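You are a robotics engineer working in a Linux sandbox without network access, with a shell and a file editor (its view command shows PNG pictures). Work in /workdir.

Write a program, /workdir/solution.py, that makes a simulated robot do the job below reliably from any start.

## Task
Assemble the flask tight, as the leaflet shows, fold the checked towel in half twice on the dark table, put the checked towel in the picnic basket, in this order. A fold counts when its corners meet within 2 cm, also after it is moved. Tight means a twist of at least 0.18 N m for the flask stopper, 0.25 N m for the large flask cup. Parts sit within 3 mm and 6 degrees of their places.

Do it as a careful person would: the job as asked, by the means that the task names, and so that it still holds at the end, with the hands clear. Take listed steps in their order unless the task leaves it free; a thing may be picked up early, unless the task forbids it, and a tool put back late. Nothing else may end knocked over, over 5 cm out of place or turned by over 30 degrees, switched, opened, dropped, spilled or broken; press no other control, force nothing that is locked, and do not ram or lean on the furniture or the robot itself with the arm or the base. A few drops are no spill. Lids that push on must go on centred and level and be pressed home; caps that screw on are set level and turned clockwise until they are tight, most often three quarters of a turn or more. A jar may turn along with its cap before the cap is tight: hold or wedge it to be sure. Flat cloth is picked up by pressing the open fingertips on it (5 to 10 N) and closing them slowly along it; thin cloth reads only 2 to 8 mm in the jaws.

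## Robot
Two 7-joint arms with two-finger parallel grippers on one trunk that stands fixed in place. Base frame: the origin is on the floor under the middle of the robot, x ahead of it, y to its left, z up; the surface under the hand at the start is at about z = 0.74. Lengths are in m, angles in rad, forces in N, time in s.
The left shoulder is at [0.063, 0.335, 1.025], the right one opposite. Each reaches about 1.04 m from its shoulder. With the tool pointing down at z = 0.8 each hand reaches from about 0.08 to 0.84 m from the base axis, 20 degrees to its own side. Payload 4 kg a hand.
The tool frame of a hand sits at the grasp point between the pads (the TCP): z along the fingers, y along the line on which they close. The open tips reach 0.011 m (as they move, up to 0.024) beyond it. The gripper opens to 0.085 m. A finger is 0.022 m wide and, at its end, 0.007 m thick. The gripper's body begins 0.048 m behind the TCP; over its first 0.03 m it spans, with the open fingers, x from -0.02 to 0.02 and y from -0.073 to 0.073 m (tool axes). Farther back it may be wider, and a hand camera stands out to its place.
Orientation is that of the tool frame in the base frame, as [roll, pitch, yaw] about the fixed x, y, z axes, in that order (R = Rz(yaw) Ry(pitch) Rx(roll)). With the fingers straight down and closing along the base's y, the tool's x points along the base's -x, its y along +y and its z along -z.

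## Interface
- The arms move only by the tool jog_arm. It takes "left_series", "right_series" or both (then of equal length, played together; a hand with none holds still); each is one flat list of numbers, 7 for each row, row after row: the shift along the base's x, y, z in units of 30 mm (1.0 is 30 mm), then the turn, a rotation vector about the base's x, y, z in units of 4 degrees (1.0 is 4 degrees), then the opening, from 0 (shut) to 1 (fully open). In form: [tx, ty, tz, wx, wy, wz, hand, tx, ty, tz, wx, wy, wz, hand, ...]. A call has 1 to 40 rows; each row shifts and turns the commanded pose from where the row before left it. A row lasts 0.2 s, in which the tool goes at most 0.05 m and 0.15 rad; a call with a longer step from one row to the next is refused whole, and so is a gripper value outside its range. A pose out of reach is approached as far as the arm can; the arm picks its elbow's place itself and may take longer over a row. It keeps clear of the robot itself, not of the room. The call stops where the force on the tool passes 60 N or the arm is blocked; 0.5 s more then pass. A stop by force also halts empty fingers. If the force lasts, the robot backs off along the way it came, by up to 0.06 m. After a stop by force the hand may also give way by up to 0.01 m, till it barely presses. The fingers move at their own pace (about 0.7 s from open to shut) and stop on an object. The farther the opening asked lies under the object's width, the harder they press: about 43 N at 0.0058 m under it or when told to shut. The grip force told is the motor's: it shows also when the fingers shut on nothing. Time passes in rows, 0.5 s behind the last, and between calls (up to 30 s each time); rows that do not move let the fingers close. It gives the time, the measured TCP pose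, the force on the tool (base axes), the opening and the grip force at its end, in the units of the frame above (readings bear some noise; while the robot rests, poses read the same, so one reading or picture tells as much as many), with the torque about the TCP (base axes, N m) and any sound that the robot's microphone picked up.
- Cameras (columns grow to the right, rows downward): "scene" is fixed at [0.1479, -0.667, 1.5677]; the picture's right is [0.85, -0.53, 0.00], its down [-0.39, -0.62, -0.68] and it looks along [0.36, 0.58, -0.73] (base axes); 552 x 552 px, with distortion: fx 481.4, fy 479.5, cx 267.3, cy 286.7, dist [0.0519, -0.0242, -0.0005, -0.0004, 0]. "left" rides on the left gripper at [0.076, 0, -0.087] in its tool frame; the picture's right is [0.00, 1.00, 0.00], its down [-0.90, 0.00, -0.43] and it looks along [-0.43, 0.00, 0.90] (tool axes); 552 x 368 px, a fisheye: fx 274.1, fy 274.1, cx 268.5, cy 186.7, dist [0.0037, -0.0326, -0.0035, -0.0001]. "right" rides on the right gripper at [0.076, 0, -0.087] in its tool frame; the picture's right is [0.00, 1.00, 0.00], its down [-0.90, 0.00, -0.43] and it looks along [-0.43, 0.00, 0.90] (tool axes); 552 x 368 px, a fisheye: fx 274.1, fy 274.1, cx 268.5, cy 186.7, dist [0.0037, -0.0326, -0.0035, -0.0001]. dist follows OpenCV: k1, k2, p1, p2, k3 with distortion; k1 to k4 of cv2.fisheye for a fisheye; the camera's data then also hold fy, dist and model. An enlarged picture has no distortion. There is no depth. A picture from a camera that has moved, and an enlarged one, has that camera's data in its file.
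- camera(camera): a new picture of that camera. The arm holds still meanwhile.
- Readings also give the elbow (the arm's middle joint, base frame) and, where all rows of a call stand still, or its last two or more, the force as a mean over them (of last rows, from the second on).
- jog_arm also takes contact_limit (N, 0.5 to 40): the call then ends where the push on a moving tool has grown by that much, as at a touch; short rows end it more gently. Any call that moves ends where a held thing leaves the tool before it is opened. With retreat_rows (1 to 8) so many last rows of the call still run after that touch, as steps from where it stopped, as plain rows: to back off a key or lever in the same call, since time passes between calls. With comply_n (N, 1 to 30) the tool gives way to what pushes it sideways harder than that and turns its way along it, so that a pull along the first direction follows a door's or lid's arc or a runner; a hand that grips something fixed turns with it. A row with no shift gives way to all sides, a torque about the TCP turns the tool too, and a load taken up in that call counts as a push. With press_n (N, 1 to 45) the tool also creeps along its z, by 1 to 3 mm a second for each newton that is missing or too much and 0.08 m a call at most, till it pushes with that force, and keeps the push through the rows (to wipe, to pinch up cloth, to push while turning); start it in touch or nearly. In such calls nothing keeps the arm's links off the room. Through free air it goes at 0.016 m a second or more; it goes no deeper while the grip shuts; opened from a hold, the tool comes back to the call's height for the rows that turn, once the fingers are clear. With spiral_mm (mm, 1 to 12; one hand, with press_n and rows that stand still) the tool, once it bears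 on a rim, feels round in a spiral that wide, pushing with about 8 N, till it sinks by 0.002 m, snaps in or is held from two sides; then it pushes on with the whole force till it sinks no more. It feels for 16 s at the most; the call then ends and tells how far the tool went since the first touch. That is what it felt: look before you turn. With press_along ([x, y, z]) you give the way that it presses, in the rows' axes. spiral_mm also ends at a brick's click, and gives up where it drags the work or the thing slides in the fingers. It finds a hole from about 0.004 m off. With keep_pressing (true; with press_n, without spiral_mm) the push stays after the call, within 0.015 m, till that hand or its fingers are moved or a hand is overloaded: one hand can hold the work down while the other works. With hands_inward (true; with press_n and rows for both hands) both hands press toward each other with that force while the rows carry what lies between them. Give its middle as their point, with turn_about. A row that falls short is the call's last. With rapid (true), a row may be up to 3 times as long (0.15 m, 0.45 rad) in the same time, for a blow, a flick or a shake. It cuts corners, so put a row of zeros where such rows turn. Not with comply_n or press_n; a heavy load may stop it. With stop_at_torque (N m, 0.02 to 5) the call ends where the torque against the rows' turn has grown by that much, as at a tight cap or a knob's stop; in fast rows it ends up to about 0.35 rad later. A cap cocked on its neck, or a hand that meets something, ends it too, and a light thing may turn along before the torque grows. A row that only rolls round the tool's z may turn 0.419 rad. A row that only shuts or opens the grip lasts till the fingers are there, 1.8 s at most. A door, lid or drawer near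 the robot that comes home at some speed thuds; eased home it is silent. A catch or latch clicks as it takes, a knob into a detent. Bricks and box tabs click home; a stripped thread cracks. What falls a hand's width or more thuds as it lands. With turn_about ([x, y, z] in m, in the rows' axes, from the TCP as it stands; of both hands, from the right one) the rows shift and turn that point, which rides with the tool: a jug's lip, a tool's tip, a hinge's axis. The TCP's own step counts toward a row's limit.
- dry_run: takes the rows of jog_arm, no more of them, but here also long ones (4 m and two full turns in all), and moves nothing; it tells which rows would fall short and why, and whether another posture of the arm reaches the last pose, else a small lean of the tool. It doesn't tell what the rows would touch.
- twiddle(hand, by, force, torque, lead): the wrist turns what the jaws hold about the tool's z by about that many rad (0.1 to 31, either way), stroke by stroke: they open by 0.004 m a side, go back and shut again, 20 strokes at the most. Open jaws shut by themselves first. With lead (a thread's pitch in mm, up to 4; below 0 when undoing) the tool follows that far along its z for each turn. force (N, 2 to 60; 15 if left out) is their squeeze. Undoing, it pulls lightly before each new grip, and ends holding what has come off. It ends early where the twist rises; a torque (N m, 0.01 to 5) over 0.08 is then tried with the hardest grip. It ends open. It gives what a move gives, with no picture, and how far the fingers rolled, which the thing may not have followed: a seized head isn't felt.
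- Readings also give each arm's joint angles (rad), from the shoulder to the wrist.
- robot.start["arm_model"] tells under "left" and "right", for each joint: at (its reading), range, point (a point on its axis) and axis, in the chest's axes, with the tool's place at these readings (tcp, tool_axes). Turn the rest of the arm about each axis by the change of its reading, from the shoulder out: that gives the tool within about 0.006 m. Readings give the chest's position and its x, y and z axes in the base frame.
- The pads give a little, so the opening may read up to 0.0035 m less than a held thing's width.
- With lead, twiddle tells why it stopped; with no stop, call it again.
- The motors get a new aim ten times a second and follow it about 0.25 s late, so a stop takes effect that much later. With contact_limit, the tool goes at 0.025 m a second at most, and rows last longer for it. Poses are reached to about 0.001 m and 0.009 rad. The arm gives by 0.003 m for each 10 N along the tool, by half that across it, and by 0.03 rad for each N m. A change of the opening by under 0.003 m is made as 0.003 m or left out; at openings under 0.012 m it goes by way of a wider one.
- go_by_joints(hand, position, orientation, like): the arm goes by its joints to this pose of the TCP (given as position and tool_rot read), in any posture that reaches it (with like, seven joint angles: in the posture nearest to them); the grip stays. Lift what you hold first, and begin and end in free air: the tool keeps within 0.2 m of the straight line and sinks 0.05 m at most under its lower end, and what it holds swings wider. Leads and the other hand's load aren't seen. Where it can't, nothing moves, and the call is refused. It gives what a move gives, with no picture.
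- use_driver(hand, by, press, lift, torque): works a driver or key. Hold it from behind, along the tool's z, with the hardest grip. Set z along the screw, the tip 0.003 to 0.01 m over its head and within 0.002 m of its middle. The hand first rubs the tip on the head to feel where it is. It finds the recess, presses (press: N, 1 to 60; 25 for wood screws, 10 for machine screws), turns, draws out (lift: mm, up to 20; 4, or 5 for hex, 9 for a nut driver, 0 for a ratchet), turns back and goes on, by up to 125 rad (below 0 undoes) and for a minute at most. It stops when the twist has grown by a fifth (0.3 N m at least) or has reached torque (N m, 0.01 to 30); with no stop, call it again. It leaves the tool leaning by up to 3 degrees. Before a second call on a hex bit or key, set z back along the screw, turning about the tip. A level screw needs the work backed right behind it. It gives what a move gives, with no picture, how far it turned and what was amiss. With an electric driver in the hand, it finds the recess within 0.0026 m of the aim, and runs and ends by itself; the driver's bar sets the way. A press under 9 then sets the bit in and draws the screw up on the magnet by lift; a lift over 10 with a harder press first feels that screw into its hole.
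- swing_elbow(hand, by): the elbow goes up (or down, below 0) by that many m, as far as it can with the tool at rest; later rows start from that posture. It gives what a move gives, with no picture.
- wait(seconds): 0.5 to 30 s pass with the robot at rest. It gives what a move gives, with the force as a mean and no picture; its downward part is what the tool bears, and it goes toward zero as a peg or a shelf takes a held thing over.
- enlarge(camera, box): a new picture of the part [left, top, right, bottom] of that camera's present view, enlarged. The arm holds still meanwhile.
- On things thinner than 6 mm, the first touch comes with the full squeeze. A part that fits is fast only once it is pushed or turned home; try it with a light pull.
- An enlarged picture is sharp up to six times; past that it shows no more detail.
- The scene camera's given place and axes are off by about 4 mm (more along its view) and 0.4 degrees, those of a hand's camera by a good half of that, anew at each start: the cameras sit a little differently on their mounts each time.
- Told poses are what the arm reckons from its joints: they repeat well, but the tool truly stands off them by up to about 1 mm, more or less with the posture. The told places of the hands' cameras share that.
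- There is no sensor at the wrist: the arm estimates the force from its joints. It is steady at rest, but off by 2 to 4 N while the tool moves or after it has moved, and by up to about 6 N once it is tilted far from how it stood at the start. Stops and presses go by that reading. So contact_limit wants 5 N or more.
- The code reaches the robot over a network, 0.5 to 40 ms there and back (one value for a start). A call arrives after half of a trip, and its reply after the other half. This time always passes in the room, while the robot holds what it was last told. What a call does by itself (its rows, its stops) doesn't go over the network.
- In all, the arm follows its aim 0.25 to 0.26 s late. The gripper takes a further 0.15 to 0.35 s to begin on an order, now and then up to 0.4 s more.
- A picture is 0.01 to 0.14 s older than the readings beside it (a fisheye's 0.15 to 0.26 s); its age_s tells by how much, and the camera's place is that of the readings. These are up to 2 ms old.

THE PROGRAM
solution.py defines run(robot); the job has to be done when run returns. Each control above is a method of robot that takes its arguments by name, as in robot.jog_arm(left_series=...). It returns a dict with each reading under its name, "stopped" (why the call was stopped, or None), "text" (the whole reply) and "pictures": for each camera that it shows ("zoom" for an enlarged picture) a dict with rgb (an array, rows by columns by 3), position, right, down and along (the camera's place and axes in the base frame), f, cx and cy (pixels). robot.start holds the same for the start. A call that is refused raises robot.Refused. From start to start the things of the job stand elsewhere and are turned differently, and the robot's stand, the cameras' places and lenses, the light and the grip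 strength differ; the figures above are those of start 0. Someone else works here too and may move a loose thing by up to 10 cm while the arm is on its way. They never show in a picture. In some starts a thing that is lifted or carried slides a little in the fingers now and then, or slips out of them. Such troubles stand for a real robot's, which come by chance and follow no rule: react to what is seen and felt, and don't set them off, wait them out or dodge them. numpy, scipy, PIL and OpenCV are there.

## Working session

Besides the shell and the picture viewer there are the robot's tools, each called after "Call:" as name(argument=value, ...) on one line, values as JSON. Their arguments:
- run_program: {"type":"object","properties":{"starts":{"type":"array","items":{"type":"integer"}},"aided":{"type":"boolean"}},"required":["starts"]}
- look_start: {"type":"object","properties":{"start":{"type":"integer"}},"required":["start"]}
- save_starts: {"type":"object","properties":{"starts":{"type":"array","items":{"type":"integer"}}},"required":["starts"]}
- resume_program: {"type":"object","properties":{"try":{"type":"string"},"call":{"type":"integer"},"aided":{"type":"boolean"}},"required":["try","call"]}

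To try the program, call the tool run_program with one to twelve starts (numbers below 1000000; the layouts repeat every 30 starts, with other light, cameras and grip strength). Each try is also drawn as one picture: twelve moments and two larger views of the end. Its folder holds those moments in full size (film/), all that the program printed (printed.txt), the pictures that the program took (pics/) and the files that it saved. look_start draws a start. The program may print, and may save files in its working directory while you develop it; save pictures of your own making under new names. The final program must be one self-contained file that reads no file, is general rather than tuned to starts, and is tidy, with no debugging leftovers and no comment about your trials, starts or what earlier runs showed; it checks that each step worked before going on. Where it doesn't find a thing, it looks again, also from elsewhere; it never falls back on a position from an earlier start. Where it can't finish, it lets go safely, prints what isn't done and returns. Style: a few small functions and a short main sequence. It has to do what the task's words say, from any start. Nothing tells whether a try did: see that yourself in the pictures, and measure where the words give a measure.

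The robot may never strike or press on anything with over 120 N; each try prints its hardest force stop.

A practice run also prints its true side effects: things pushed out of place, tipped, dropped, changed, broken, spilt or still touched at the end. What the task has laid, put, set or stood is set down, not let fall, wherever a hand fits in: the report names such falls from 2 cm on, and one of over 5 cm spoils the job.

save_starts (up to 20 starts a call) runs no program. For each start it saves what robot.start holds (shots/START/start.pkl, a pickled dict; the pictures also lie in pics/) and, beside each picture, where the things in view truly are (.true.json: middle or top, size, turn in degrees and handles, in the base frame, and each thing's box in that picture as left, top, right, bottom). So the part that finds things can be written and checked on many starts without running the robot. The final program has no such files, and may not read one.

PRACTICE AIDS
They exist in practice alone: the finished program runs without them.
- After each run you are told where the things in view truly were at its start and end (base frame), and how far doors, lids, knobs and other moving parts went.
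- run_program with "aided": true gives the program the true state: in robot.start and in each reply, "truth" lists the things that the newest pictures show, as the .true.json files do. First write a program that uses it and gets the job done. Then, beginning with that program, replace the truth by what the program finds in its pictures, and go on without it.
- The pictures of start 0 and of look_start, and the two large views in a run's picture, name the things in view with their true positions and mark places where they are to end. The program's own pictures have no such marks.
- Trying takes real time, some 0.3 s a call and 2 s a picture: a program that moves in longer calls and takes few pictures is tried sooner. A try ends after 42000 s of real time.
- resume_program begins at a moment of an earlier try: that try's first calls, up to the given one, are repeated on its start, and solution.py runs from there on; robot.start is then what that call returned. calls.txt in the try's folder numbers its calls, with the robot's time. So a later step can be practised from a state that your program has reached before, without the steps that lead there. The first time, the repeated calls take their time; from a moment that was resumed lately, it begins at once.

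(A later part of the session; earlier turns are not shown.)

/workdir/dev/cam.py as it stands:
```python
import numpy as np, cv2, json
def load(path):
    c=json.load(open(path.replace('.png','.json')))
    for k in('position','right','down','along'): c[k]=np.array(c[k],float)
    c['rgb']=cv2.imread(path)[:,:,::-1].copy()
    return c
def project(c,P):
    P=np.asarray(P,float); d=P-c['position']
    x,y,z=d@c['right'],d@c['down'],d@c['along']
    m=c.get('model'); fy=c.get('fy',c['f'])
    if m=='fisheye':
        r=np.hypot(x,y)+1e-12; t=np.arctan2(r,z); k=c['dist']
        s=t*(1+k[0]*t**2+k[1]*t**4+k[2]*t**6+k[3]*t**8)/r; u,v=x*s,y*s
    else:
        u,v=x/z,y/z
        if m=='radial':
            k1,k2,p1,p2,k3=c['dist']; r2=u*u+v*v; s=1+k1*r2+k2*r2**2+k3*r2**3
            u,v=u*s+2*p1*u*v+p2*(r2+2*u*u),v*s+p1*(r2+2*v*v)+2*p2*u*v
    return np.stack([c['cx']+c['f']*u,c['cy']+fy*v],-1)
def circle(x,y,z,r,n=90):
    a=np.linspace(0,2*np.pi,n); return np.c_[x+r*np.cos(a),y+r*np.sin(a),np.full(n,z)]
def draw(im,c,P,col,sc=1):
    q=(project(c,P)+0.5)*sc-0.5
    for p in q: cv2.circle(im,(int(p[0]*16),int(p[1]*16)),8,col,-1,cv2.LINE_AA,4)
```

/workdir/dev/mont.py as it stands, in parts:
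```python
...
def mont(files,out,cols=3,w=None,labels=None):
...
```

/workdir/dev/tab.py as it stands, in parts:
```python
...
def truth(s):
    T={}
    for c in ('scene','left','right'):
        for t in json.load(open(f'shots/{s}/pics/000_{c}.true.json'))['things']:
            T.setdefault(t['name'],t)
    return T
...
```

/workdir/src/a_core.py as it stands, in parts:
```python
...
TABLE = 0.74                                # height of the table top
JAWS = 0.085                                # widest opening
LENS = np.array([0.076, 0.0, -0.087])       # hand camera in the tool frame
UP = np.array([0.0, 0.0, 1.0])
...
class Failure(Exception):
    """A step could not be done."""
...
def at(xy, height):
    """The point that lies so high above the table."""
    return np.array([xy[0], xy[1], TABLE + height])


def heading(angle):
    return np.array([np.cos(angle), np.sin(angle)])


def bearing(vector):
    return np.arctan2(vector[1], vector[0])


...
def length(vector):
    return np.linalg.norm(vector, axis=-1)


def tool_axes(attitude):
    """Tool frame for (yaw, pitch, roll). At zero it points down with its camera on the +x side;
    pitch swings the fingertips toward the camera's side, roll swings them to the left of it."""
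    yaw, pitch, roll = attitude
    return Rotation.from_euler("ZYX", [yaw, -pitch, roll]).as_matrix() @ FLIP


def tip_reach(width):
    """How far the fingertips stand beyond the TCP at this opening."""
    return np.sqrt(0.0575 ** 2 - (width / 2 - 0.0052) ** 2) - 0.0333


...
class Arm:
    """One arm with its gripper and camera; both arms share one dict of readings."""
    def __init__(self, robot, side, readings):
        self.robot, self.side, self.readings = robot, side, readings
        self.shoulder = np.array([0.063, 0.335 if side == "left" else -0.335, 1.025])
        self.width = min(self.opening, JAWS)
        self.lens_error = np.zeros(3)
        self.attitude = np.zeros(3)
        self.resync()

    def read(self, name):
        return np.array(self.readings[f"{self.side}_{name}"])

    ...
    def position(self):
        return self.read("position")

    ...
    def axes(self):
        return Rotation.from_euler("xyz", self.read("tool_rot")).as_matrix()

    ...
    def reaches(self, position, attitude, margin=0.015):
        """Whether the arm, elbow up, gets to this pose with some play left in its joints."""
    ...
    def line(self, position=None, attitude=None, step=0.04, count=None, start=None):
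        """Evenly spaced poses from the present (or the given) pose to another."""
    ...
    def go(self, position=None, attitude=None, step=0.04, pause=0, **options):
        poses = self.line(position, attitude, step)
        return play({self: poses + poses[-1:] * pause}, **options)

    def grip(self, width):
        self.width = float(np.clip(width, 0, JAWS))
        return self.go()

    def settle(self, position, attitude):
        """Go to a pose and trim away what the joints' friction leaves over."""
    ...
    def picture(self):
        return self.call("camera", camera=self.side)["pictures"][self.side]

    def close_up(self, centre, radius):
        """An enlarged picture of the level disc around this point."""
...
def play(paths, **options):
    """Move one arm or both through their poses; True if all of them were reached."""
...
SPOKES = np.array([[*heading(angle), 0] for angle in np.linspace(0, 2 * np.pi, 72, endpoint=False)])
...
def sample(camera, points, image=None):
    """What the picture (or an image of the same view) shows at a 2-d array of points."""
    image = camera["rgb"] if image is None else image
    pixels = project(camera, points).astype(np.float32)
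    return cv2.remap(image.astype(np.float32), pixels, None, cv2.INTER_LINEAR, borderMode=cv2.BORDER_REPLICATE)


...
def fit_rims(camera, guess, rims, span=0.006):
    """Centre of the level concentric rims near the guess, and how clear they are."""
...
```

View /workdir/pics/m1.png

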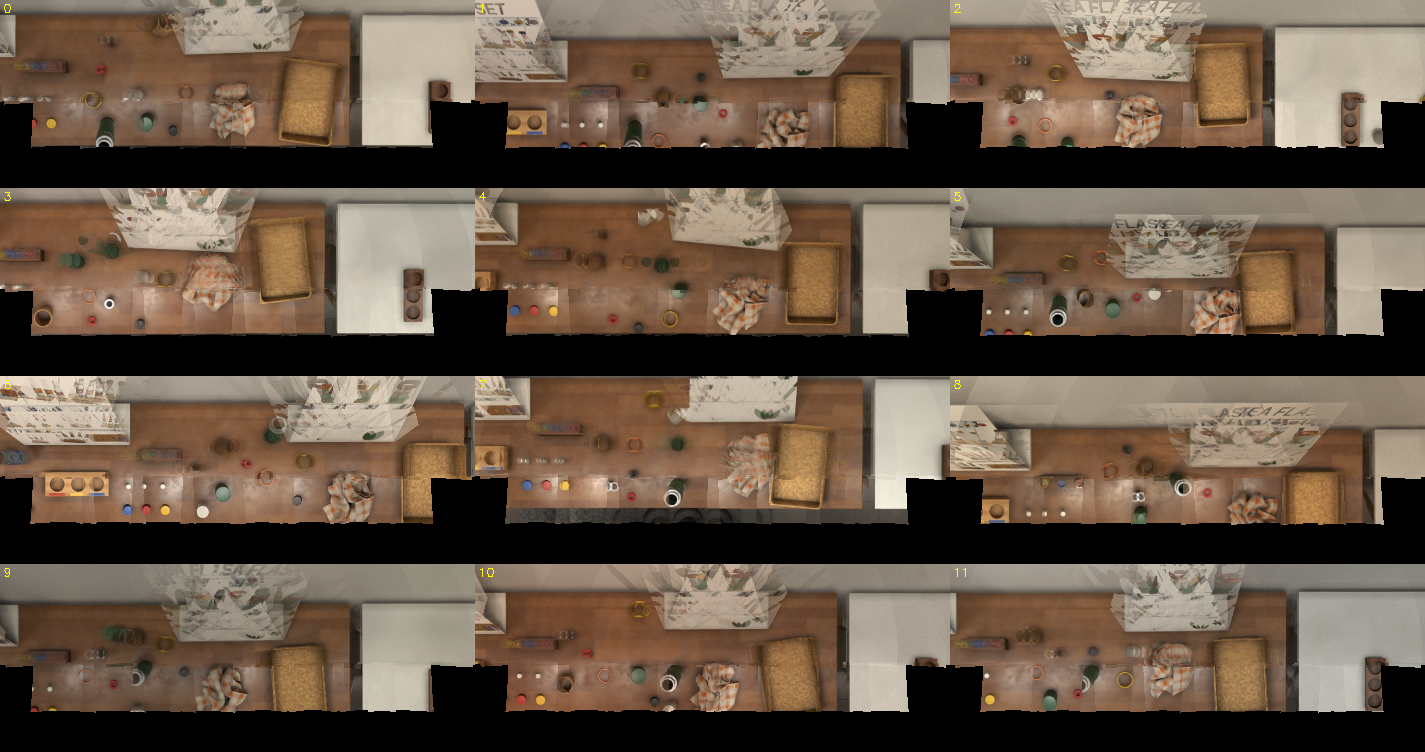

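```bash
cd /workdir; cat > src/b_see.py <<'E'


def in_view(camera, points):
    """Which points a hand camera sees past its open fingers."""
    column, row = np.moveaxis(project(camera, points), -1, 0)
    u, v = (column - camera["cx"]) / camera["f"], (row - camera["cy"]) / camera["f"]
    return (np.hypot(u, v) < 0.93) & (row > 1) & (v < 0.5) & ((v < 0.11) | (np.abs(u) < 0.26))


def tones(rgb, wood):
    """Log lightness, redness and blueness, each against the table's colour."""
    red, green, blue = np.moveaxis(np.log((rgb + 4.0) / (wood + 4.0)), -1, 0)
    return np.stack([green, red - green, blue - green], -1).astype(np.float32)


def wood_colour(camera):
    """The table's colour in this picture."""
    pixels = camera["rgb"][::3, ::3].reshape(-1, 3).astype(float) + 1
    red, green, blue = pixels.T
    brown = (red > 1.25 * green) & (red < 1.65 * green) & (green > 1.2 * blue) & (green < 1.7 * blue) & (red > 45)
    return np.median(pixels[brown] if brown.sum() > 200 else pixels, axis=0)


def annulus(inner, outer, pitch):
    """A filter that takes the mean between two radii."""
    steps = np.arange(-round(outer / pitch) - 1, round(outer / pitch) + 2) * pitch
    radius = np.hypot(*np.meshgrid(steps, steps))
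    weights = np.clip(np.minimum(radius - inner, outer - radius) / pitch + 0.5, 0, 1)
    return (weights / weights.sum()).astype(np.float32)


def disc(radius):
    return cv2.getStructuringElement(cv2.MORPH_ELLIPSE, (2 * radius + 1, 2 * radius + 1))


class Grid:
    """Square cells over a stretch of the table; the first index runs along x."""

    def __init__(self, low, high, pitch):
        self.low, self.pitch = np.array(low, float), pitch
        self.xy = np.stack(np.meshgrid(*(np.arange(a, b, pitch) for a, b in zip(low, high)), indexing="ij"), -1)
        self.shape = self.xy.shape[:2]

    def level(self, height):
        return np.dstack([self.xy, np.full(self.shape, TABLE + height)])

    def lookup(self, values, xy):
        index = np.moveaxis((np.asarray(xy)[..., :2] - self.low) / self.pitch, -1, 0)
        return ndimage.map_coordinates(values, index.reshape(2, -1), order=1, mode="nearest").reshape(index.shape[1:])


def hull(mask):
    """The filled convex hull of a mask."""
    filled = np.zeros(mask.shape, np.uint8)
    if mask.any():
        cv2.fillConvexPoly(filled, cv2.convexHull(cv2.findNonZero(mask.astype(np.uint8))), 1)
    return filled > 0


def blobs(mask):
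    """The connected pieces of a mask, largest first."""
    labels, count = ndimage.label(mask)
    sizes = np.bincount(labels.ravel())[1:]
    return [labels == index + 1 for index in np.argsort(-sizes)[:20]] if count else []


def morph(mask, operation, radius):
    return cv2.morphologyEx(mask.astype(np.uint8), operation, disc(radius)) > 0


# ---------------------------------------------------------------- the flask's parts

# Radii and heights in m. hole: radius of the bore; tone: the top face's colour, as tones() gives it;
# seat: height of the part's foot in the finished flask; hold: how much of its top the pads take.
Part = namedtuple("Part", "name radius hole height tone seat hold")
FLASK = Part("tea flask", 0.0300, 0.0148, 0.162, (0.70, -0.32, 0.29), 0.000, 0.030)
SLEEVE = Part("cork sleeve", 0.0303, 0.0273, 0.060, (0.25, -0.04, -0.05), 0.030, 0.008)
BAND = Part("grip band", 0.0303, 0.0273, 0.018, (0.42, -0.08, -0.65), 0.090, 0.010)
RING = Part("shoulder ring", 0.0282, 0.0239, 0.010, (0.15, 0.20, -0.12), 0.130, 0.008)
INFUSER = Part("leaf infuser", 0.0173, 0.0109, 0.050, (0.70, -0.31, 0.31), 0.118, 0.005)
SEAL = Part("stopper seal", 0.0174, 0.0079, 0.012, (-0.30, 0.65, 0.23), 0.164, 0.007)
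STOPPER = Part("flask stopper", 0.0172, 0.0, 0.023, (-0.15, -0.30, 0.32), 0.168, 0.012)
SMALL_CUP = Part("small flask cup", 0.0219, 0.0, 0.048, (0.95, -0.32, 0.28), 0.150, 0.020)
LARGE_CUP = Part("large flask cup", 0.0267, 0.0, 0.062, (0.20, -0.65, 0.14), 0.140, 0.020)
PARTS = (SLEEVE, BAND, RING, INFUSER, SEAL, STOPPER, SMALL_CUP, LARGE_CUP)
NECK = 0.0176                               # radius of the flask's lip
TONE_WEIGHTS = np.array([0.4, 1.5, 1.0], np.float32)


def face_radius(part):
    return NECK if part is FLASK else part.radius


def likeness(part, image, pitch):
    """For each cell of a level view in tones, how much it looks like the middle of the part's top."""
    def mean(values, inner, outer):
        return cv2.filter2D(values, -1, annulus(inner, outer, pitch))

    radius = 0.022 if part is FLASK else part.radius
    inner = part.hole + 0.0007 if part.hole else -1
    face = mean(image, inner, radius - 0.0007)
    contrast = [length(face - mean(image, radius + 0.002, radius + 0.006))]
    if part.hole:
        contrast.append(length(face - mean(image, part.hole - 0.005, part.hole - 0.001)))
    stray = mean(length((image - np.float32(part.tone)) * TONE_WEIGHTS), inner, radius - 0.0007)
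    return np.minimum(np.mean(contrast, 0), 2 * np.min(contrast, 0)).clip(0, 0.6) - 2 * stray


def candidates(part, views, on_table):
    """The likeliest places of a part in these hand pictures, best first."""
    grid = Grid((0.2, -0.8), (0.95, 0.85), 0.002)
    total, weight = np.zeros(grid.shape), np.zeros(grid.shape)
    points = grid.level(part.height)
    for view in views:
        row, column = ((view["position"][:2] - grid.low) / grid.pitch).astype(int)
        window = np.s_[max(row - 170, 0):row + 170, max(column - 140, 0):max(column + 140, 1)]
        seen = cv2.erode(in_view(view, points[window]).astype(np.uint8), disc(int(part.radius / grid.pitch)),
                         borderValue=0)
        rays = view["position"] - points[window]
        share = seen * (rays[..., 2] / length(rays)) ** 6
        total[window] += share * likeness(part, tones(sample(view, points[window]), wood_colour(view)), grid.pitch)
        weight[window] += share
    score = np.where((weight > 0.05) & on_table(grid.xy), total / (weight + 1e-9), -9)
    peaks = np.argwhere((score == ndimage.maximum_filter(score, 21)) & (score > -9))
    peaks = sorted(map(tuple, peaks), key=lambda cell: -score[cell])[:4]
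    return [(grid.xy[cell], score[cell]) for cell in peaks]
E
cat > dev/common.py <<'E'
import sys,glob,os,pickle,json; sys.path.insert(0,'/workdir/dev'); os.chdir('/workdir')
for f in sorted(glob.glob('src/*.py')): exec(compile(open(f).read(),f,'exec'),globals())
from cam import load; from tab import truth; from mont import mont
np.set_printoptions(precision=3,suppress=True,linewidth=200)
E
cat > dev/t5.py <<'E'
from common import *
for run in sorted(glob.glob('runs/011_*')):
    s=int(run.split('start')[1]); T=truth(s)
    V=[load(f) for f in sorted(glob.glob(run+'/pics/*png')) if 'scene' not in f]
    tx,ty=T['dark table']['top'][:2]
    on=lambda xy:(np.abs(xy[...,0]-tx)<0.24)&(xy[...,1]>ty-1)
    out=f'{s:2d} '
    for p in (FLASK,)+PARTS:
        C=candidates(p,V,on); t=np.array(T[p.name]['centre'][:2])
        k=[i for i,(xy,sc) in enumerate(C) if length(xy-t)<0.012]
        o=[sc for i,(xy,sc) in enumerate(C) if i not in k]
        out+=f"| {k[0] if k else 'X'} {C[k[0]][1] if k else 0:5.2f} {max(o):5.2f} "
    print(out)
E
time python3 dev/t5.py
```

```text
 0 | 0  0.27 -0.03 | 0  0.19 -0.08 | 0 -0.36 -0.94 | 0  0.09 -0.48 | 0  0.32  0.02 | 0  0.20 -0.94 | 1  0.16  0.24 | 0  0.54  0.08 | 0  0.01 -0.23 
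 1 | 0  0.21 -0.11 | 0  0.31  0.05 | 0  0.16 -0.82 | 0 -0.08 -0.33 | 0  0.37 -0.01 | 0  0.18 -1.06 | 0 -0.00 -0.08 | 0  0.49  0.08 | 0 -0.11 -0.65 
10 | 0  0.42 -0.04 | 0  0.03 -0.11 | 0  0.11 -0.97 | 0 -0.13 -0.49 | 0  0.41  0.04 | 0  0.02 -1.46 | 0  0.01 -0.05 | 0  0.49 -0.10 | 0  0.19 -0.59 
13 | 0  0.09 -0.11 | 0  0.34 -0.09 | 0 -0.07 -0.85 | 0  0.25 -0.48 | 0  0.42 -0.07 | 0  0.28 -1.55 | 0  0.10  0.02 | 0  0.43 -0.06 | 0  0.27 -0.46 
15 | 0  0.31 -0.06 | 0  0.31 -0.10 | 0 -0.01 -0.90 | 0  0.08 -0.47 | 0  0.33 -0.05 | 0  0.11 -0.20 | 0  0.06 -0.08 | 0  0.40 -0.01 | 0 -0.11 -0.35 
19 | 0  0.09 -0.06 | 0  0.48 -0.13 | 0  0.09 -0.95 | 0  0.09 -0.42 | 0  0.26 -0.14 | 0 -0.21 -1.00 | 0 -0.04 -0.07 | 0  0.29 -0.06 | 0 -0.04 -0.55 
21 | 0  0.09 -0.07 | 1  0.03  0.09 | 0 -0.26 -0.81 | 0  0.02 -0.31 | 0  0.13  0.02 | 0  0.02 -0.20 | 0  0.06 -0.04 | 0  0.40 -0.04 | 0 -0.10 -0.46 
22 | 0  0.37  0.03 | 0  0.43  0.03 | 0  0.22 -0.79 | 0  0.17 -0.46 | 0  0.43 -0.00 | 0  0.07 -0.72 | 0  0.09 -0.13 | 0  0.47  0.01 | 0  0.33 -0.12 
29 | 0  0.11 -0.09 | 0  0.16 -0.03 | 0  0.02 -0.71 | 0 -0.11 -0.37 | 0  0.40 -0.03 | 0  0.24 -1.57 | 1 -0.03  0.02 | 0  0.50 -0.18 | 0  0.08 -0.68 
 3 | 0  0.01 -0.11 | 0  0.45 -0.12 | 0  0.18 -0.91 | 0 -0.20 -0.49 | 0  0.42  0.03 | 0  0.08 -0.71 | 0  0.02  0.01 | 0  0.46 -0.03 | 0  0.30 -0.53 
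 4 | 0  0.06 -0.05 | X  0.00 -0.11 | 0  0.22 -0.96 | 0 -0.07 -0.43 | 0  0.35  0.01 | 0  0.28 -0.13 | 0  0.09  0.05 | 0  0.55  0.04 | 0 -0.01 -0.47 
 8 | 0  0.14 -0.05 | 0  0.41 -0.08 | 0 -0.33 -0.99 | 0  0.22 -0.47 | 0  0.36 -0.06 | 0  0.27 -1.61 | 1  0.04  0.14 | 0  0.41  0.04 | 0  0.01 -0.42 
real	0m51.658s
user	0m51.364s
sys	0m0.428s
```

```bash
cd /workdir; cat > src/c_table.py <<'E'


# ---------------------------------------------------------------- the table

class Table:
    """What stands where: the top's outline, the fixed clutter, and the loose parts as upright cylinders."""

    def __init__(self, views):
        self.grid = grid = Grid((0.1, -1.1), (1.05, 0.95), 0.005)
        points = grid.level(0)
        seen = np.array([in_view(view, points) for view in views])
        shades = np.array([tones(sample(view, points), wood_colour(view)) for view in views])
        light, red, blue = np.moveaxis(shades, -1, 0)
        bare = seen & (np.abs(light + 0.05) < 0.45) & (np.abs(red + 0.04) < 0.11) & (np.abs(blue - 0.04) < 0.12)
        paper = seen & (light > 0.3) & (red < -0.2) & (blue > 0.15)
        self.bare = morph(bare.sum(0) > 0.25 * seen.sum(0), cv2.MORPH_OPEN, 1)
        self.top = hull(blobs(morph(self.bare, cv2.MORPH_OPEN, 3))[0])
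        self.front, self.back = np.percentile(grid.xy[self.top][:, 0], [0.5, 99.5])
        white = morph(paper.sum(0) > 0.7 * seen.sum(0), cv2.MORPH_CLOSE, 1) & self.top
        tall = grid.xy[..., 0] > self.back + 0.03
        for sheet in blobs(morph(white, cv2.MORPH_OPEN, 3)):
            if sheet.sum() > 150 and grid.xy[sheet][:, 0].max() > self.back - 0.12:
                tall |= hull(sheet)
        self.tall = tall
        self.things = {}
E
cat > dev/t6.py <<'E'
from common import *
ims=[]
for run in sorted(glob.glob(sys.argv[1])):
    s=int(run.split('start')[1]); T=truth(s%30)
    V=[load(f) for f in sorted(glob.glob(run+'/pics/*png'))[:19] if 'scene' not in f]
    t=Table(V)
    im=np.zeros(t.grid.shape+(3,),np.uint8); im[t.top]=(0,0,200); im[t.top&t.bare]=(60,90,130); im[t.tall]=(255,255,255)
    if 'flask leaflet' in T:
        l=T['flask leaflet']; b=cv2.boxPoints((tuple(l['centre'][:2]),(0.42,0.145),l['yaw']))
        cv2.polylines(im,[((b-t.grid.low)/t.grid.pitch)[:,::-1].astype(np.int32)],True,(0,200,0))
    ims.append(im[::-1,::-1].copy()); print(s,round(t.front-T['dark table']['top'][0]+.25,3),round(t.back-T['dark table']['top'][0]-.25,3),end=' | ')
mont(ims,'pics/m1.png',3)
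E
python3 dev/t6.py 'runs/011_*'
```

```text
0 -0.015 0.01 | 1 -0.01 0.005 | 10 -0.01 0.0 | 13 -0.015 -0.005 | 15 -0.015 -0.02 | 19 -0.01 0.0 | 21 -0.01 0.01 | 22 -0.015 0.005 | 29 -0.01 0.005 | 3 -0.01 0.01 | 4 -0.01 0.005 | 8 -0.01 0.005 | 
```

View /workdir/pics/m1.png

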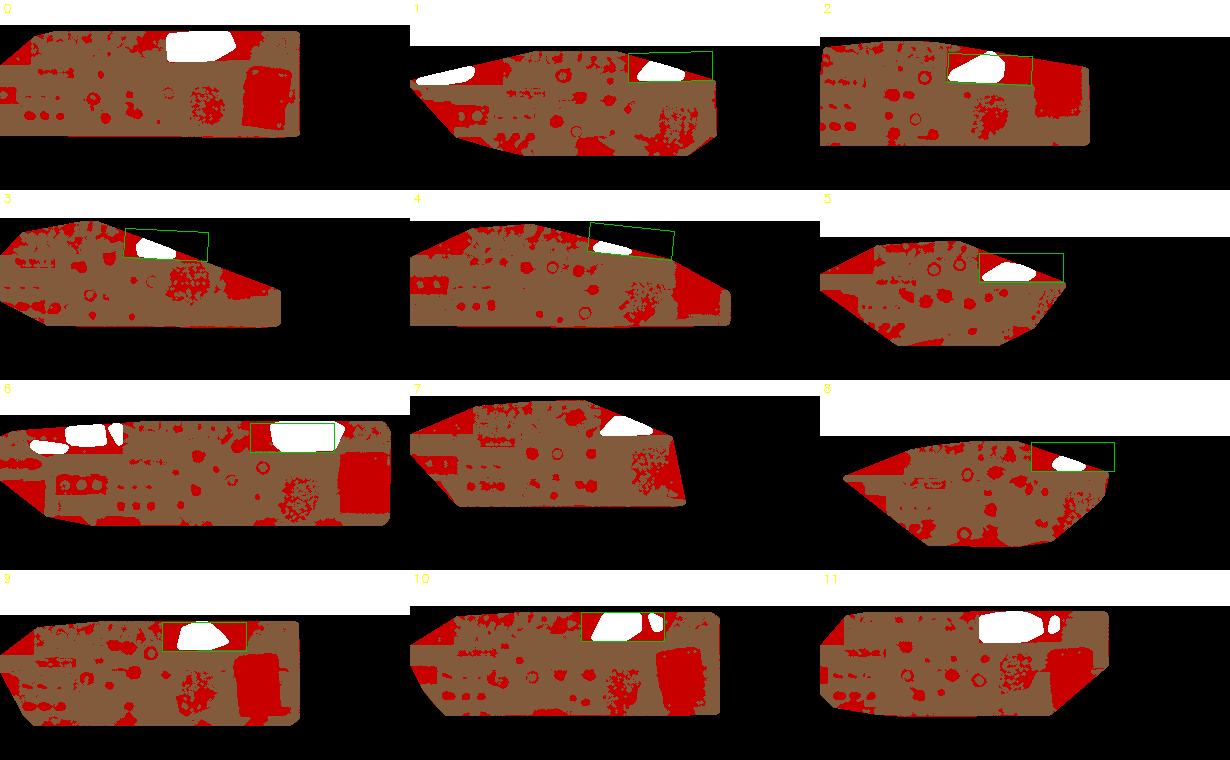

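```bash
cd /workdir; cat > src/c_table.py <<'E'


# ---------------------------------------------------------------- the table

Thing = namedtuple("Thing", "xy radius height")


class Table:
    """What stands where: the top's edges, leaflets, low clutter, and loose things as upright cylinders."""

    def __init__(self, views):
        self.grid = grid = Grid((0.1, -1.1), (1.05, 0.95), 0.005)
        points, x = grid.level(0), grid.xy[..., 0]
        seen = np.array([in_view(view, points) for view in views])
        light, red, blue = np.moveaxis([tones(sample(view, points), wood_colour(view)) for view in views], -1, 0)
        wood = seen & (np.abs(light + 0.05) < 0.45) & (np.abs(red + 0.04) < 0.11) & (np.abs(blue - 0.04) < 0.12)
        grey = seen & (red < -0.17) & (blue > 0.12)
        self.bare = morph(wood.sum(0) > 0.25 * seen.sum(0), cv2.MORPH_OPEN, 1)
        self.front, self.back = np.percentile(x[blobs(morph(self.bare, cv2.MORPH_OPEN, 3))[0]], [0.2, 99.8])
        paper = (grey.sum(0) > 0.5 * seen.sum(0)) & ~self.bare & (x > self.front) & (x < self.back - 0.01)
        self.tall = x > self.back + 0.03
        for sheet in blobs(morph(morph(paper, cv2.MORPH_CLOSE, 1), cv2.MORPH_OPEN, 3)):
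            if sheet.sum() > 150 and x[sheet].max() > self.back - 0.1 and x[sheet].min() > self.front + 0.15:
                self.tall |= hull(sheet)
        self.clutter = morph(~self.bare & (x > self.front + 0.02), cv2.MORPH_OPEN, 1) | self.tall
        self.to_tall, self.to_clutter = self.distances(self.tall), self.distances(self.clutter)
        self.things = {}

    def distances(self, mask):
        return ndimage.distance_transform_edt(~mask) * self.grid.pitch

    def wipe(self, xy, radius):
        """Strike a loose thing's own traces from the clutter."""
        away = length(self.grid.xy - xy)
        labels, _ = ndimage.label(self.clutter)
        for label in set(labels[away < radius]) - {0}:
            trace = labels == label
            self.clutter &= ~(trace if away[trace].max() < radius + 0.06 else away < radius + 0.01)
        self.to_clutter = self.distances(self.clutter | self.tall)

    def holds(self, xy):
        """Whether a thing could stand at these places."""
        return (xy[..., 0] > self.front) & (xy[..., 0] < self.back) & (self.grid.lookup(self.to_tall, xy) > 0.01)

    def room(self, centres, radii, but=()):
        """The least gap between these balls and everything that stands on the table."""
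        xy, height = centres[..., :2], centres[..., 2] - TABLE
        sides = [(self.grid.lookup(self.to_tall, xy), 0.29), (self.grid.lookup(self.to_clutter, xy), 0.075)]
        sides += [(length(xy - thing.xy) - thing.radius, thing.height)
                  for name, thing in self.things.items() if name not in but]
        gaps = [np.hypot(np.maximum(across, 0), np.maximum(height - top, 0)) for across, top in sides]
        return (np.min(gaps, 0) - radii).min(-1)


def hand_balls(position, attitude, width, load=(0, 0)):
    """Balls that cover the hand and a load of this radius that hangs so deep under the TCP."""
    pad = width / 2
    paired = [(0, pad + 0.004, 0.008, 0.012), (0, pad + 0.012, -0.018, 0.015), (0, 0.052, -0.058, 0.022),
              (0.076, 0.02, -0.1, 0.03)]
    balls = paired + [(x, -y, z, radius) for x, y, z, radius in paired]
    balls = np.array(balls + [(0, 0, -z, 0.045) for z in (0.1, 0.15, 0.2, 0.25, 0.31)])
    centres, radii = position + balls[:, :3] @ tool_axes(attitude).T, balls[:, 3]
    if load[0]:
        centres, radii = np.vstack([centres, position - UP * (load[1] - load[0] / 2)]), np.append(radii, load[0])
    return centres, radii


def hand_room(table, poses, width, load=(0, 0), but=()):
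    return min(table.room(*hand_balls(*pose, width, load), but) for pose in poses)


def draw_in(arm, position, attitude):
    """The place nearest to this one, at its height, that the arm reaches in this attitude."""
    outward = np.append(heading(bearing(position - 0.31 * tool_axes(attitude)[:, 2] - arm.shoulder)), 0)
    for shift in sorted(np.arange(-0.3, 0.15, 0.01), key=abs):
        if arm.reaches(position + shift * outward, attitude, 0.008):
            return position + shift * outward
    return position


def travel(arm, table, position, attitude, load=(0, 0), pause=0):
    """Go up, across and down to a pose, as high as it takes to clear everything on the way."""
    routes = []
    for height in np.arange(max(arm.aim[2], position[2]) - TABLE, 0.48, 0.03):
        over_start = draw_in(arm, at(arm.aim, height), arm.attitude)
        over_end = draw_in(arm, at(position, height), attitude)
        across = arm.line(over_end, attitude, 0.035, start=(over_start, arm.attitude))
        across = [(draw_in(arm, *pose), pose[1]) for pose in across]
        room = hand_room(table, [(over_start, arm.attitude)] + across, arm.width, load)
        routes.append((min(room, 0.03) - 0.001 * height, [(over_start, arm.attitude), *across, (position, attitude)]))
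        if room > 0.03:
            break
    poses = []
    for pose in max(routes, key=lambda route: route[0])[1]:
        poses += arm.line(*pose, step=0.045, start=poses[-1] if poses else None)
    if not play({arm: poses + poses[-1:] * pause}):
        raise Failure(f"the {arm.side} arm was stopped on its way")


def best_attitude(arm, table, poses_of, width, pitches=(0,), but=()):
    """The attitude in which the arm reaches all poses_of(attitude) with the most room, or None."""
    choices = []
    for pitch in pitches:
        for yaw in np.arange(-3.6, 3.6, 0.15):
            attitude = np.array([yaw, pitch, 0])
            poses = [(position, attitude) for position in poses_of(attitude)]
            if all(arm.reaches(*pose) for pose in poses):
                room = hand_room(table, poses, width, but=but)
                twist = abs(yaw - bearing(poses[0][0] - arm.shoulder))
                choices.append((min(room, 0.025) - 0.002 * twist - 0.01 * abs(pitch), room, attitude))
    return max(choices, key=lambda choice: choice[0])[1:] if choices else (-1, None)


def rest(arm, table):
    """Park the arm high up on its own side."""
    travel(arm, table, np.array([0.42, 1.5 * arm.shoulder[1], 1.1]), (0, 0.3, 0))


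def survey(left, right):
    """Hand pictures of the whole table, in a far row and a near row."""
    play({arm: arm.line([0.5, arm.shoulder[1], 1.1]) for arm in (left, right)})
    views = []
    rows = [(0.58, 0.445, 1), (0.46, -0.15, -1)]
    for x, pitch, order in rows:
        for sideways in [(0.6, -0.2), (0.4, -0.4), (0.2, -0.6), (0.0, -0.75)][::order]:
            paths = {arm: arm.line([x, y, 1.08], (0, pitch, 0)) for arm, y in zip((left, right), sideways)}
            play({arm: poses + poses[-1:] * 2 for arm, poses in paths.items()})
            views += [left.picture(), right.picture()]
    return views
E
cat > src/d_flask.py <<'E'


# ---------------------------------------------------------------- finding and carrying parts

def rims_of(part):
    return [radius for radius in (part.hole, face_radius(part)) if radius]


def lens_over(top, attitude):
    """Where the TCP stands when the hand camera looks straight down on this point."""
    return top + 0.187 * UP - tool_axes(attitude) @ LENS


def measure(arm, part, top):
    """The exact middle of the part's top face, expected near this point, or None if it isn't there."""
    picture = arm.close_up(top, part.radius + 0.016)
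    centre, contrast = fit_rims(picture, top, rims_of(part), 0.009)
    face = sample(picture, (centre + (part.hole + face_radius(part)) / 2 * SPOKES)[None])[0]
    log("measure", part.name, centre - top, round(contrast, 2), np.median(face, 0))
    if contrast < 0.5 * len(rims_of(part)):
        return None
    return (centre - arm.axes @ arm.lens_error)[:2]


def sight(arm, table, name, part, pitches=(0,)):
    """Look straight down on a thing whose top is this part, and note where it stands."""
    thing = table.things[name]
    top = at(thing.xy, thing.height)
    _, attitude = best_attitude(arm, table, lambda attitude: [lens_over(top, attitude)], arm.width, pitches)
    travel(arm, table, lens_over(top, attitude), attitude, arm.load, pause=3)
    xy = measure(arm, part, top)
    if xy is None:
        raise Failure(f"the {name} is not where it was")
    table.things[name] = thing._replace(xy=xy)
    return xy


def calibrate(arm, table):
    """Find the hand camera's sideways error by looking at the flask from three sides."""
    flask = table.things[FLASK.name]
    top = at(flask.xy, flask.height)
    equations, sightings = [], []
    for turn in (-1.4, 0, 1.4):
        attitude = (bearing(top - arm.shoulder) + turn, 0, 0)
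        travel(arm, table, lens_over(top, attitude), attitude, pause=3)
        sightings.append(measure(arm, FLASK, top))
        equations.append(np.hstack([np.eye(2), arm.axes[:2, :2]]))
    solution, residue = np.linalg.lstsq(np.vstack(equations), np.hstack(sightings), rcond=None)[:2]
    log("calibrate", solution, np.sqrt(residue))
    arm.lens_error += np.append(solution[2:], 0)


def grasp_height(part):
    """The TCP's height above the foot of a held part."""
    return part.height - part.hold + tip_reach(2 * part.radius)


def pick(arm, table, part):
    xy = sight(arm, table, part.name, part)
    grasp = at(xy, grasp_height(part))
    arm.width = min(2 * part.radius + 0.02, JAWS)
    room, attitude = best_attitude(arm, table, lambda _: [grasp, grasp + 0.05 * UP], arm.width, but=[part.name])
    log("pick", part.name, room, attitude)
    travel(arm, table, grasp + 0.04 * UP, attitude)
    arm.settle(grasp, attitude)
    arm.grip(2 * part.radius - 0.007)
    show(arm, "shut")
    in_hand(arm, part)
    del table.things[part.name]
    arm.load = (part.radius, grasp_height(part))
    arm.go(grasp + 0.03 * UP)


def in_hand(arm, part):
    arm.go(pause=1)
    top = arm.position + arm.axes[:, 2] * (grasp_height(part) - part.height)
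    centre, contrast = fit_rims(arm.close_up(top, part.radius + 0.012), top, rims_of(part), 0.009)
    log("in hand", arm.axes.T @ (centre - top), round(contrast, 2), arm.opening)


def fit(arm, table, part, crown):
    xy = sight(arm, table, FLASK.name, crown)
    flask = table.things[FLASK.name]
    hang = grasp_height(part)
    screw = part in (STOPPER, LARGE_CUP)
    attitude = np.array([bearing(xy - arm.shoulder[:2]) + 2.3 * screw, 0, 0])
    arm.go(at(arm.aim, max(arm.aim[2] - TABLE, flask.height + hang + 0.02)))
    arm.go(at(xy, arm.aim[2] - TABLE), attitude)
    arm.settle(at(xy, flask.height + hang + 0.004), attitude)
    in_hand(arm, part)
    show(arm, "over")
    arm.go(at(xy, max(part.seat + hang - 0.006, 0.117)), contact_limit=7)
    show(arm, "down"); log("foot", arm.position[2] - TABLE - hang)
    if part is not SLEEVE:
        arm.go(pause=4, press_n=15)
        show(arm, "press"); log("foot", arm.position[2] - TABLE - hang)
    if screw:
        for stroke in range(3):
            for k in range(4):
                done = not arm.go(attitude=arm.attitude - [1.15, 0, 0], press_n=25, stop_at_torque=0.35)
                show(arm, "turn"); log("foot", arm.position[2] - TABLE - hang, arm.attitude, tru(arm, part.name), tru(arm, FLASK.name))
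                if done:
                    break
            if done:
                break
            arm.grip(2 * part.radius + 0.012)
            arm.go(attitude=attitude)
            arm.grip(2 * part.radius - 0.007)
    arm.picture()
    arm.grip(2 * part.radius + 0.014)
    arm.load = (0, 0)
    arm.go(at(xy, 0.25))
    log(tru(arm, part.name), tru(arm, FLASK.name))
    top = part.seat + part.height
    if top > flask.height:
        table.things[FLASK.name] = flask._replace(height=top)
        return part
    return crown
E
sed -i 's/        self.lens_error = np.zeros(3)/        self.lens_error = np.zeros(3)\n        self.load = (0, 0)/' src/a_core.py
cat > dev/dbg.py <<'E'


import json, time
np.set_printoptions(precision=4, suppress=True, linewidth=200)
def log(*a):
    with open('log.txt','a') as f: print(*[round(float(v),4) if isinstance(v,(float,np.floating)) else v for v in a],file=f)
def show(a,tag):
    L=a.readings; h=a.side
    log(f'  {tag} {h[0]} t',L['clock'],np.round(a.position,4),np.round(a.attitude,2),'F',L[h+'_ft_force'],'T',L[h+'_ft_torque'],'op',L[h+'_opening'],L[h+'_finger_force'])
    for l in L['text'].split('\n'):
        if not l.startswith(('clock','left_','right_','chest','left joints','right joints')): log('      >',l[:200])
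def tru(a,n):
    for t in a.readings.get('truth',[]):
        if t['name']==n: return {k:v for k,v in t.items() if k not in('name','size','box','corners')}
E
cat > dev/x3.py <<'E'

def run(robot):
    R=dict(robot.start); L=Arm(robot,'left',R); Rt=Arm(robot,'right',R)
    views=survey(L,Rt); table=Table(views)
    for p in (FLASK,)+PARTS:
        C=candidates(p,views,table.holds); log(p.name,[(xy,round(s,2)) for xy,s in C[:2]])
        table.things[p.name]=Thing(C[0][0],p.radius,p.height); table.wipe(C[0][0],p.radius)
    rest(Rt,table); calibrate(L,table); crown=FLASK
    for p in PARTS:
        pick(L,table,p); crown=fit(L,table,p,crown); log('joints',L.read('joint angles'))
    rest(L,table); robot.camera(camera='scene')
E
cat > mk.sh <<'E'
#!/bin/sh
cat src/*.py dev/dbg.py "$@" > solution.py && python3 -m py_compile solution.py
E
chmod +x mk.sh; ./mk.sh dev/x3.py
```

```text
(no output)
```

Call:
run_program(starts=[2], aided=true)

```text
start 2: the program crashed; ended at 281 s after 218 calls; force stops 0; side effects: none; picture: runs/012_start2/film.png
truly, at the start (base frame, m): tea flask middle [0.514, 0.281, 0.821], turned 170.0 degrees; cork sleeve middle [0.651, 0.192, 0.77], turned -117.0 degrees; grip band middle [0.392, 0.292, 0.749], turned -10.0 degrees; shoulder ring middle [0.513, 0.378, 0.745], turned 99.0 degrees; leaf infuser middle [0.707, 0.432, 0.765], turned 135.0 degrees; stopper seal middle [0.559, 0.093, 0.746], turned -3.0 degrees; small flask cup middle [0.542, 0.171, 0.764], turned -117.0 degrees; flask stopper middle [0.611, 0.275, 0.751], turned -125.0 degrees; large flask cup middle [0.635, 0.383, 0.771], turned -4.0 degrees; checked towel middle [0.547, -0.132, 0.762], its own corners [[0.534, -0.098, 0.741],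 [0.655, -0.196, 0.772], [0.568, -0.145, 0.798], [0.458, -0.041, 0.741]], 23% lying open; dark table top [0.58, 0.41, 0.74], turned -90.0 degrees; picnic basket top [0.512, -0.433, 0.745], turned -93.0 degrees; flask leaflet middle [0.757, -0.14, 0.883], turned -89.0 degrees
truly, at the end (base frame, m): tea flask middle [0.519, 0.274, 0.821], turned 66.0 degrees; cork sleeve middle [0.519, 0.274, 0.8], turned 147.0 degrees; grip band middle [0.519, 0.274, 0.839], turned -54.0 degrees; shoulder ring middle [0.518, 0.275, 0.875], turned -64.0 degrees; small flask cup middle [0.519, 0.274, 0.916], turned -99.0 degrees; large flask cup middle [0.635, 0.383, 0.771], turned -4.0 degrees; checked towel middle [0.547, -0.132, 0.762], its own corners [[0.534, -0.098, 0.741], [0.655, -0.196, 0.772], [0.568, -0.145, 0.798], [0.458, -0.041, 0.741]], 23% lying open; dark table top [0.58, 0.41, 0.74], turned -90.0 degrees; picnic basket top [0.512, -0.433, 0.745], turned -93.0 degrees; red airlock middle [0.63, 0.543, 0.778], turned -90.0 degrees; blue airlock middle [0.63, 0.605, 0.778], turned -90.0 degrees; airlock bell middle [0.51, 0.6, 0.755], turned -90.0 degrees; drying block middle [0.63, 0.605, 0.753], turned -90.0 degrees; yellow vented lid middle [0.415, 0.59, 0.75], turned -90.0 degrees; yellow airlock middle [0.63, 0.667, 0.778], turned -90.0 degrees; airlock bell middle [0.51, 0.67, 0.755], turned -90.0 degrees
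Traceback (most recent call last):
  File "solution.py", line 623, in run
    pick(L,table,p); crown=fit(L,table,p,crown); log('joints',L.read('joint angles'))
    ~~~~^^^^^^^^^^^
  File "solution.py", line 540, in pick
    xy = sight(arm, table, part.name, part)
  File "solution.py", line 514, in sight
    raise Failure(f"the {name} is not where it was")
<run_path>.Failure: the large flask cup is not where it was
```

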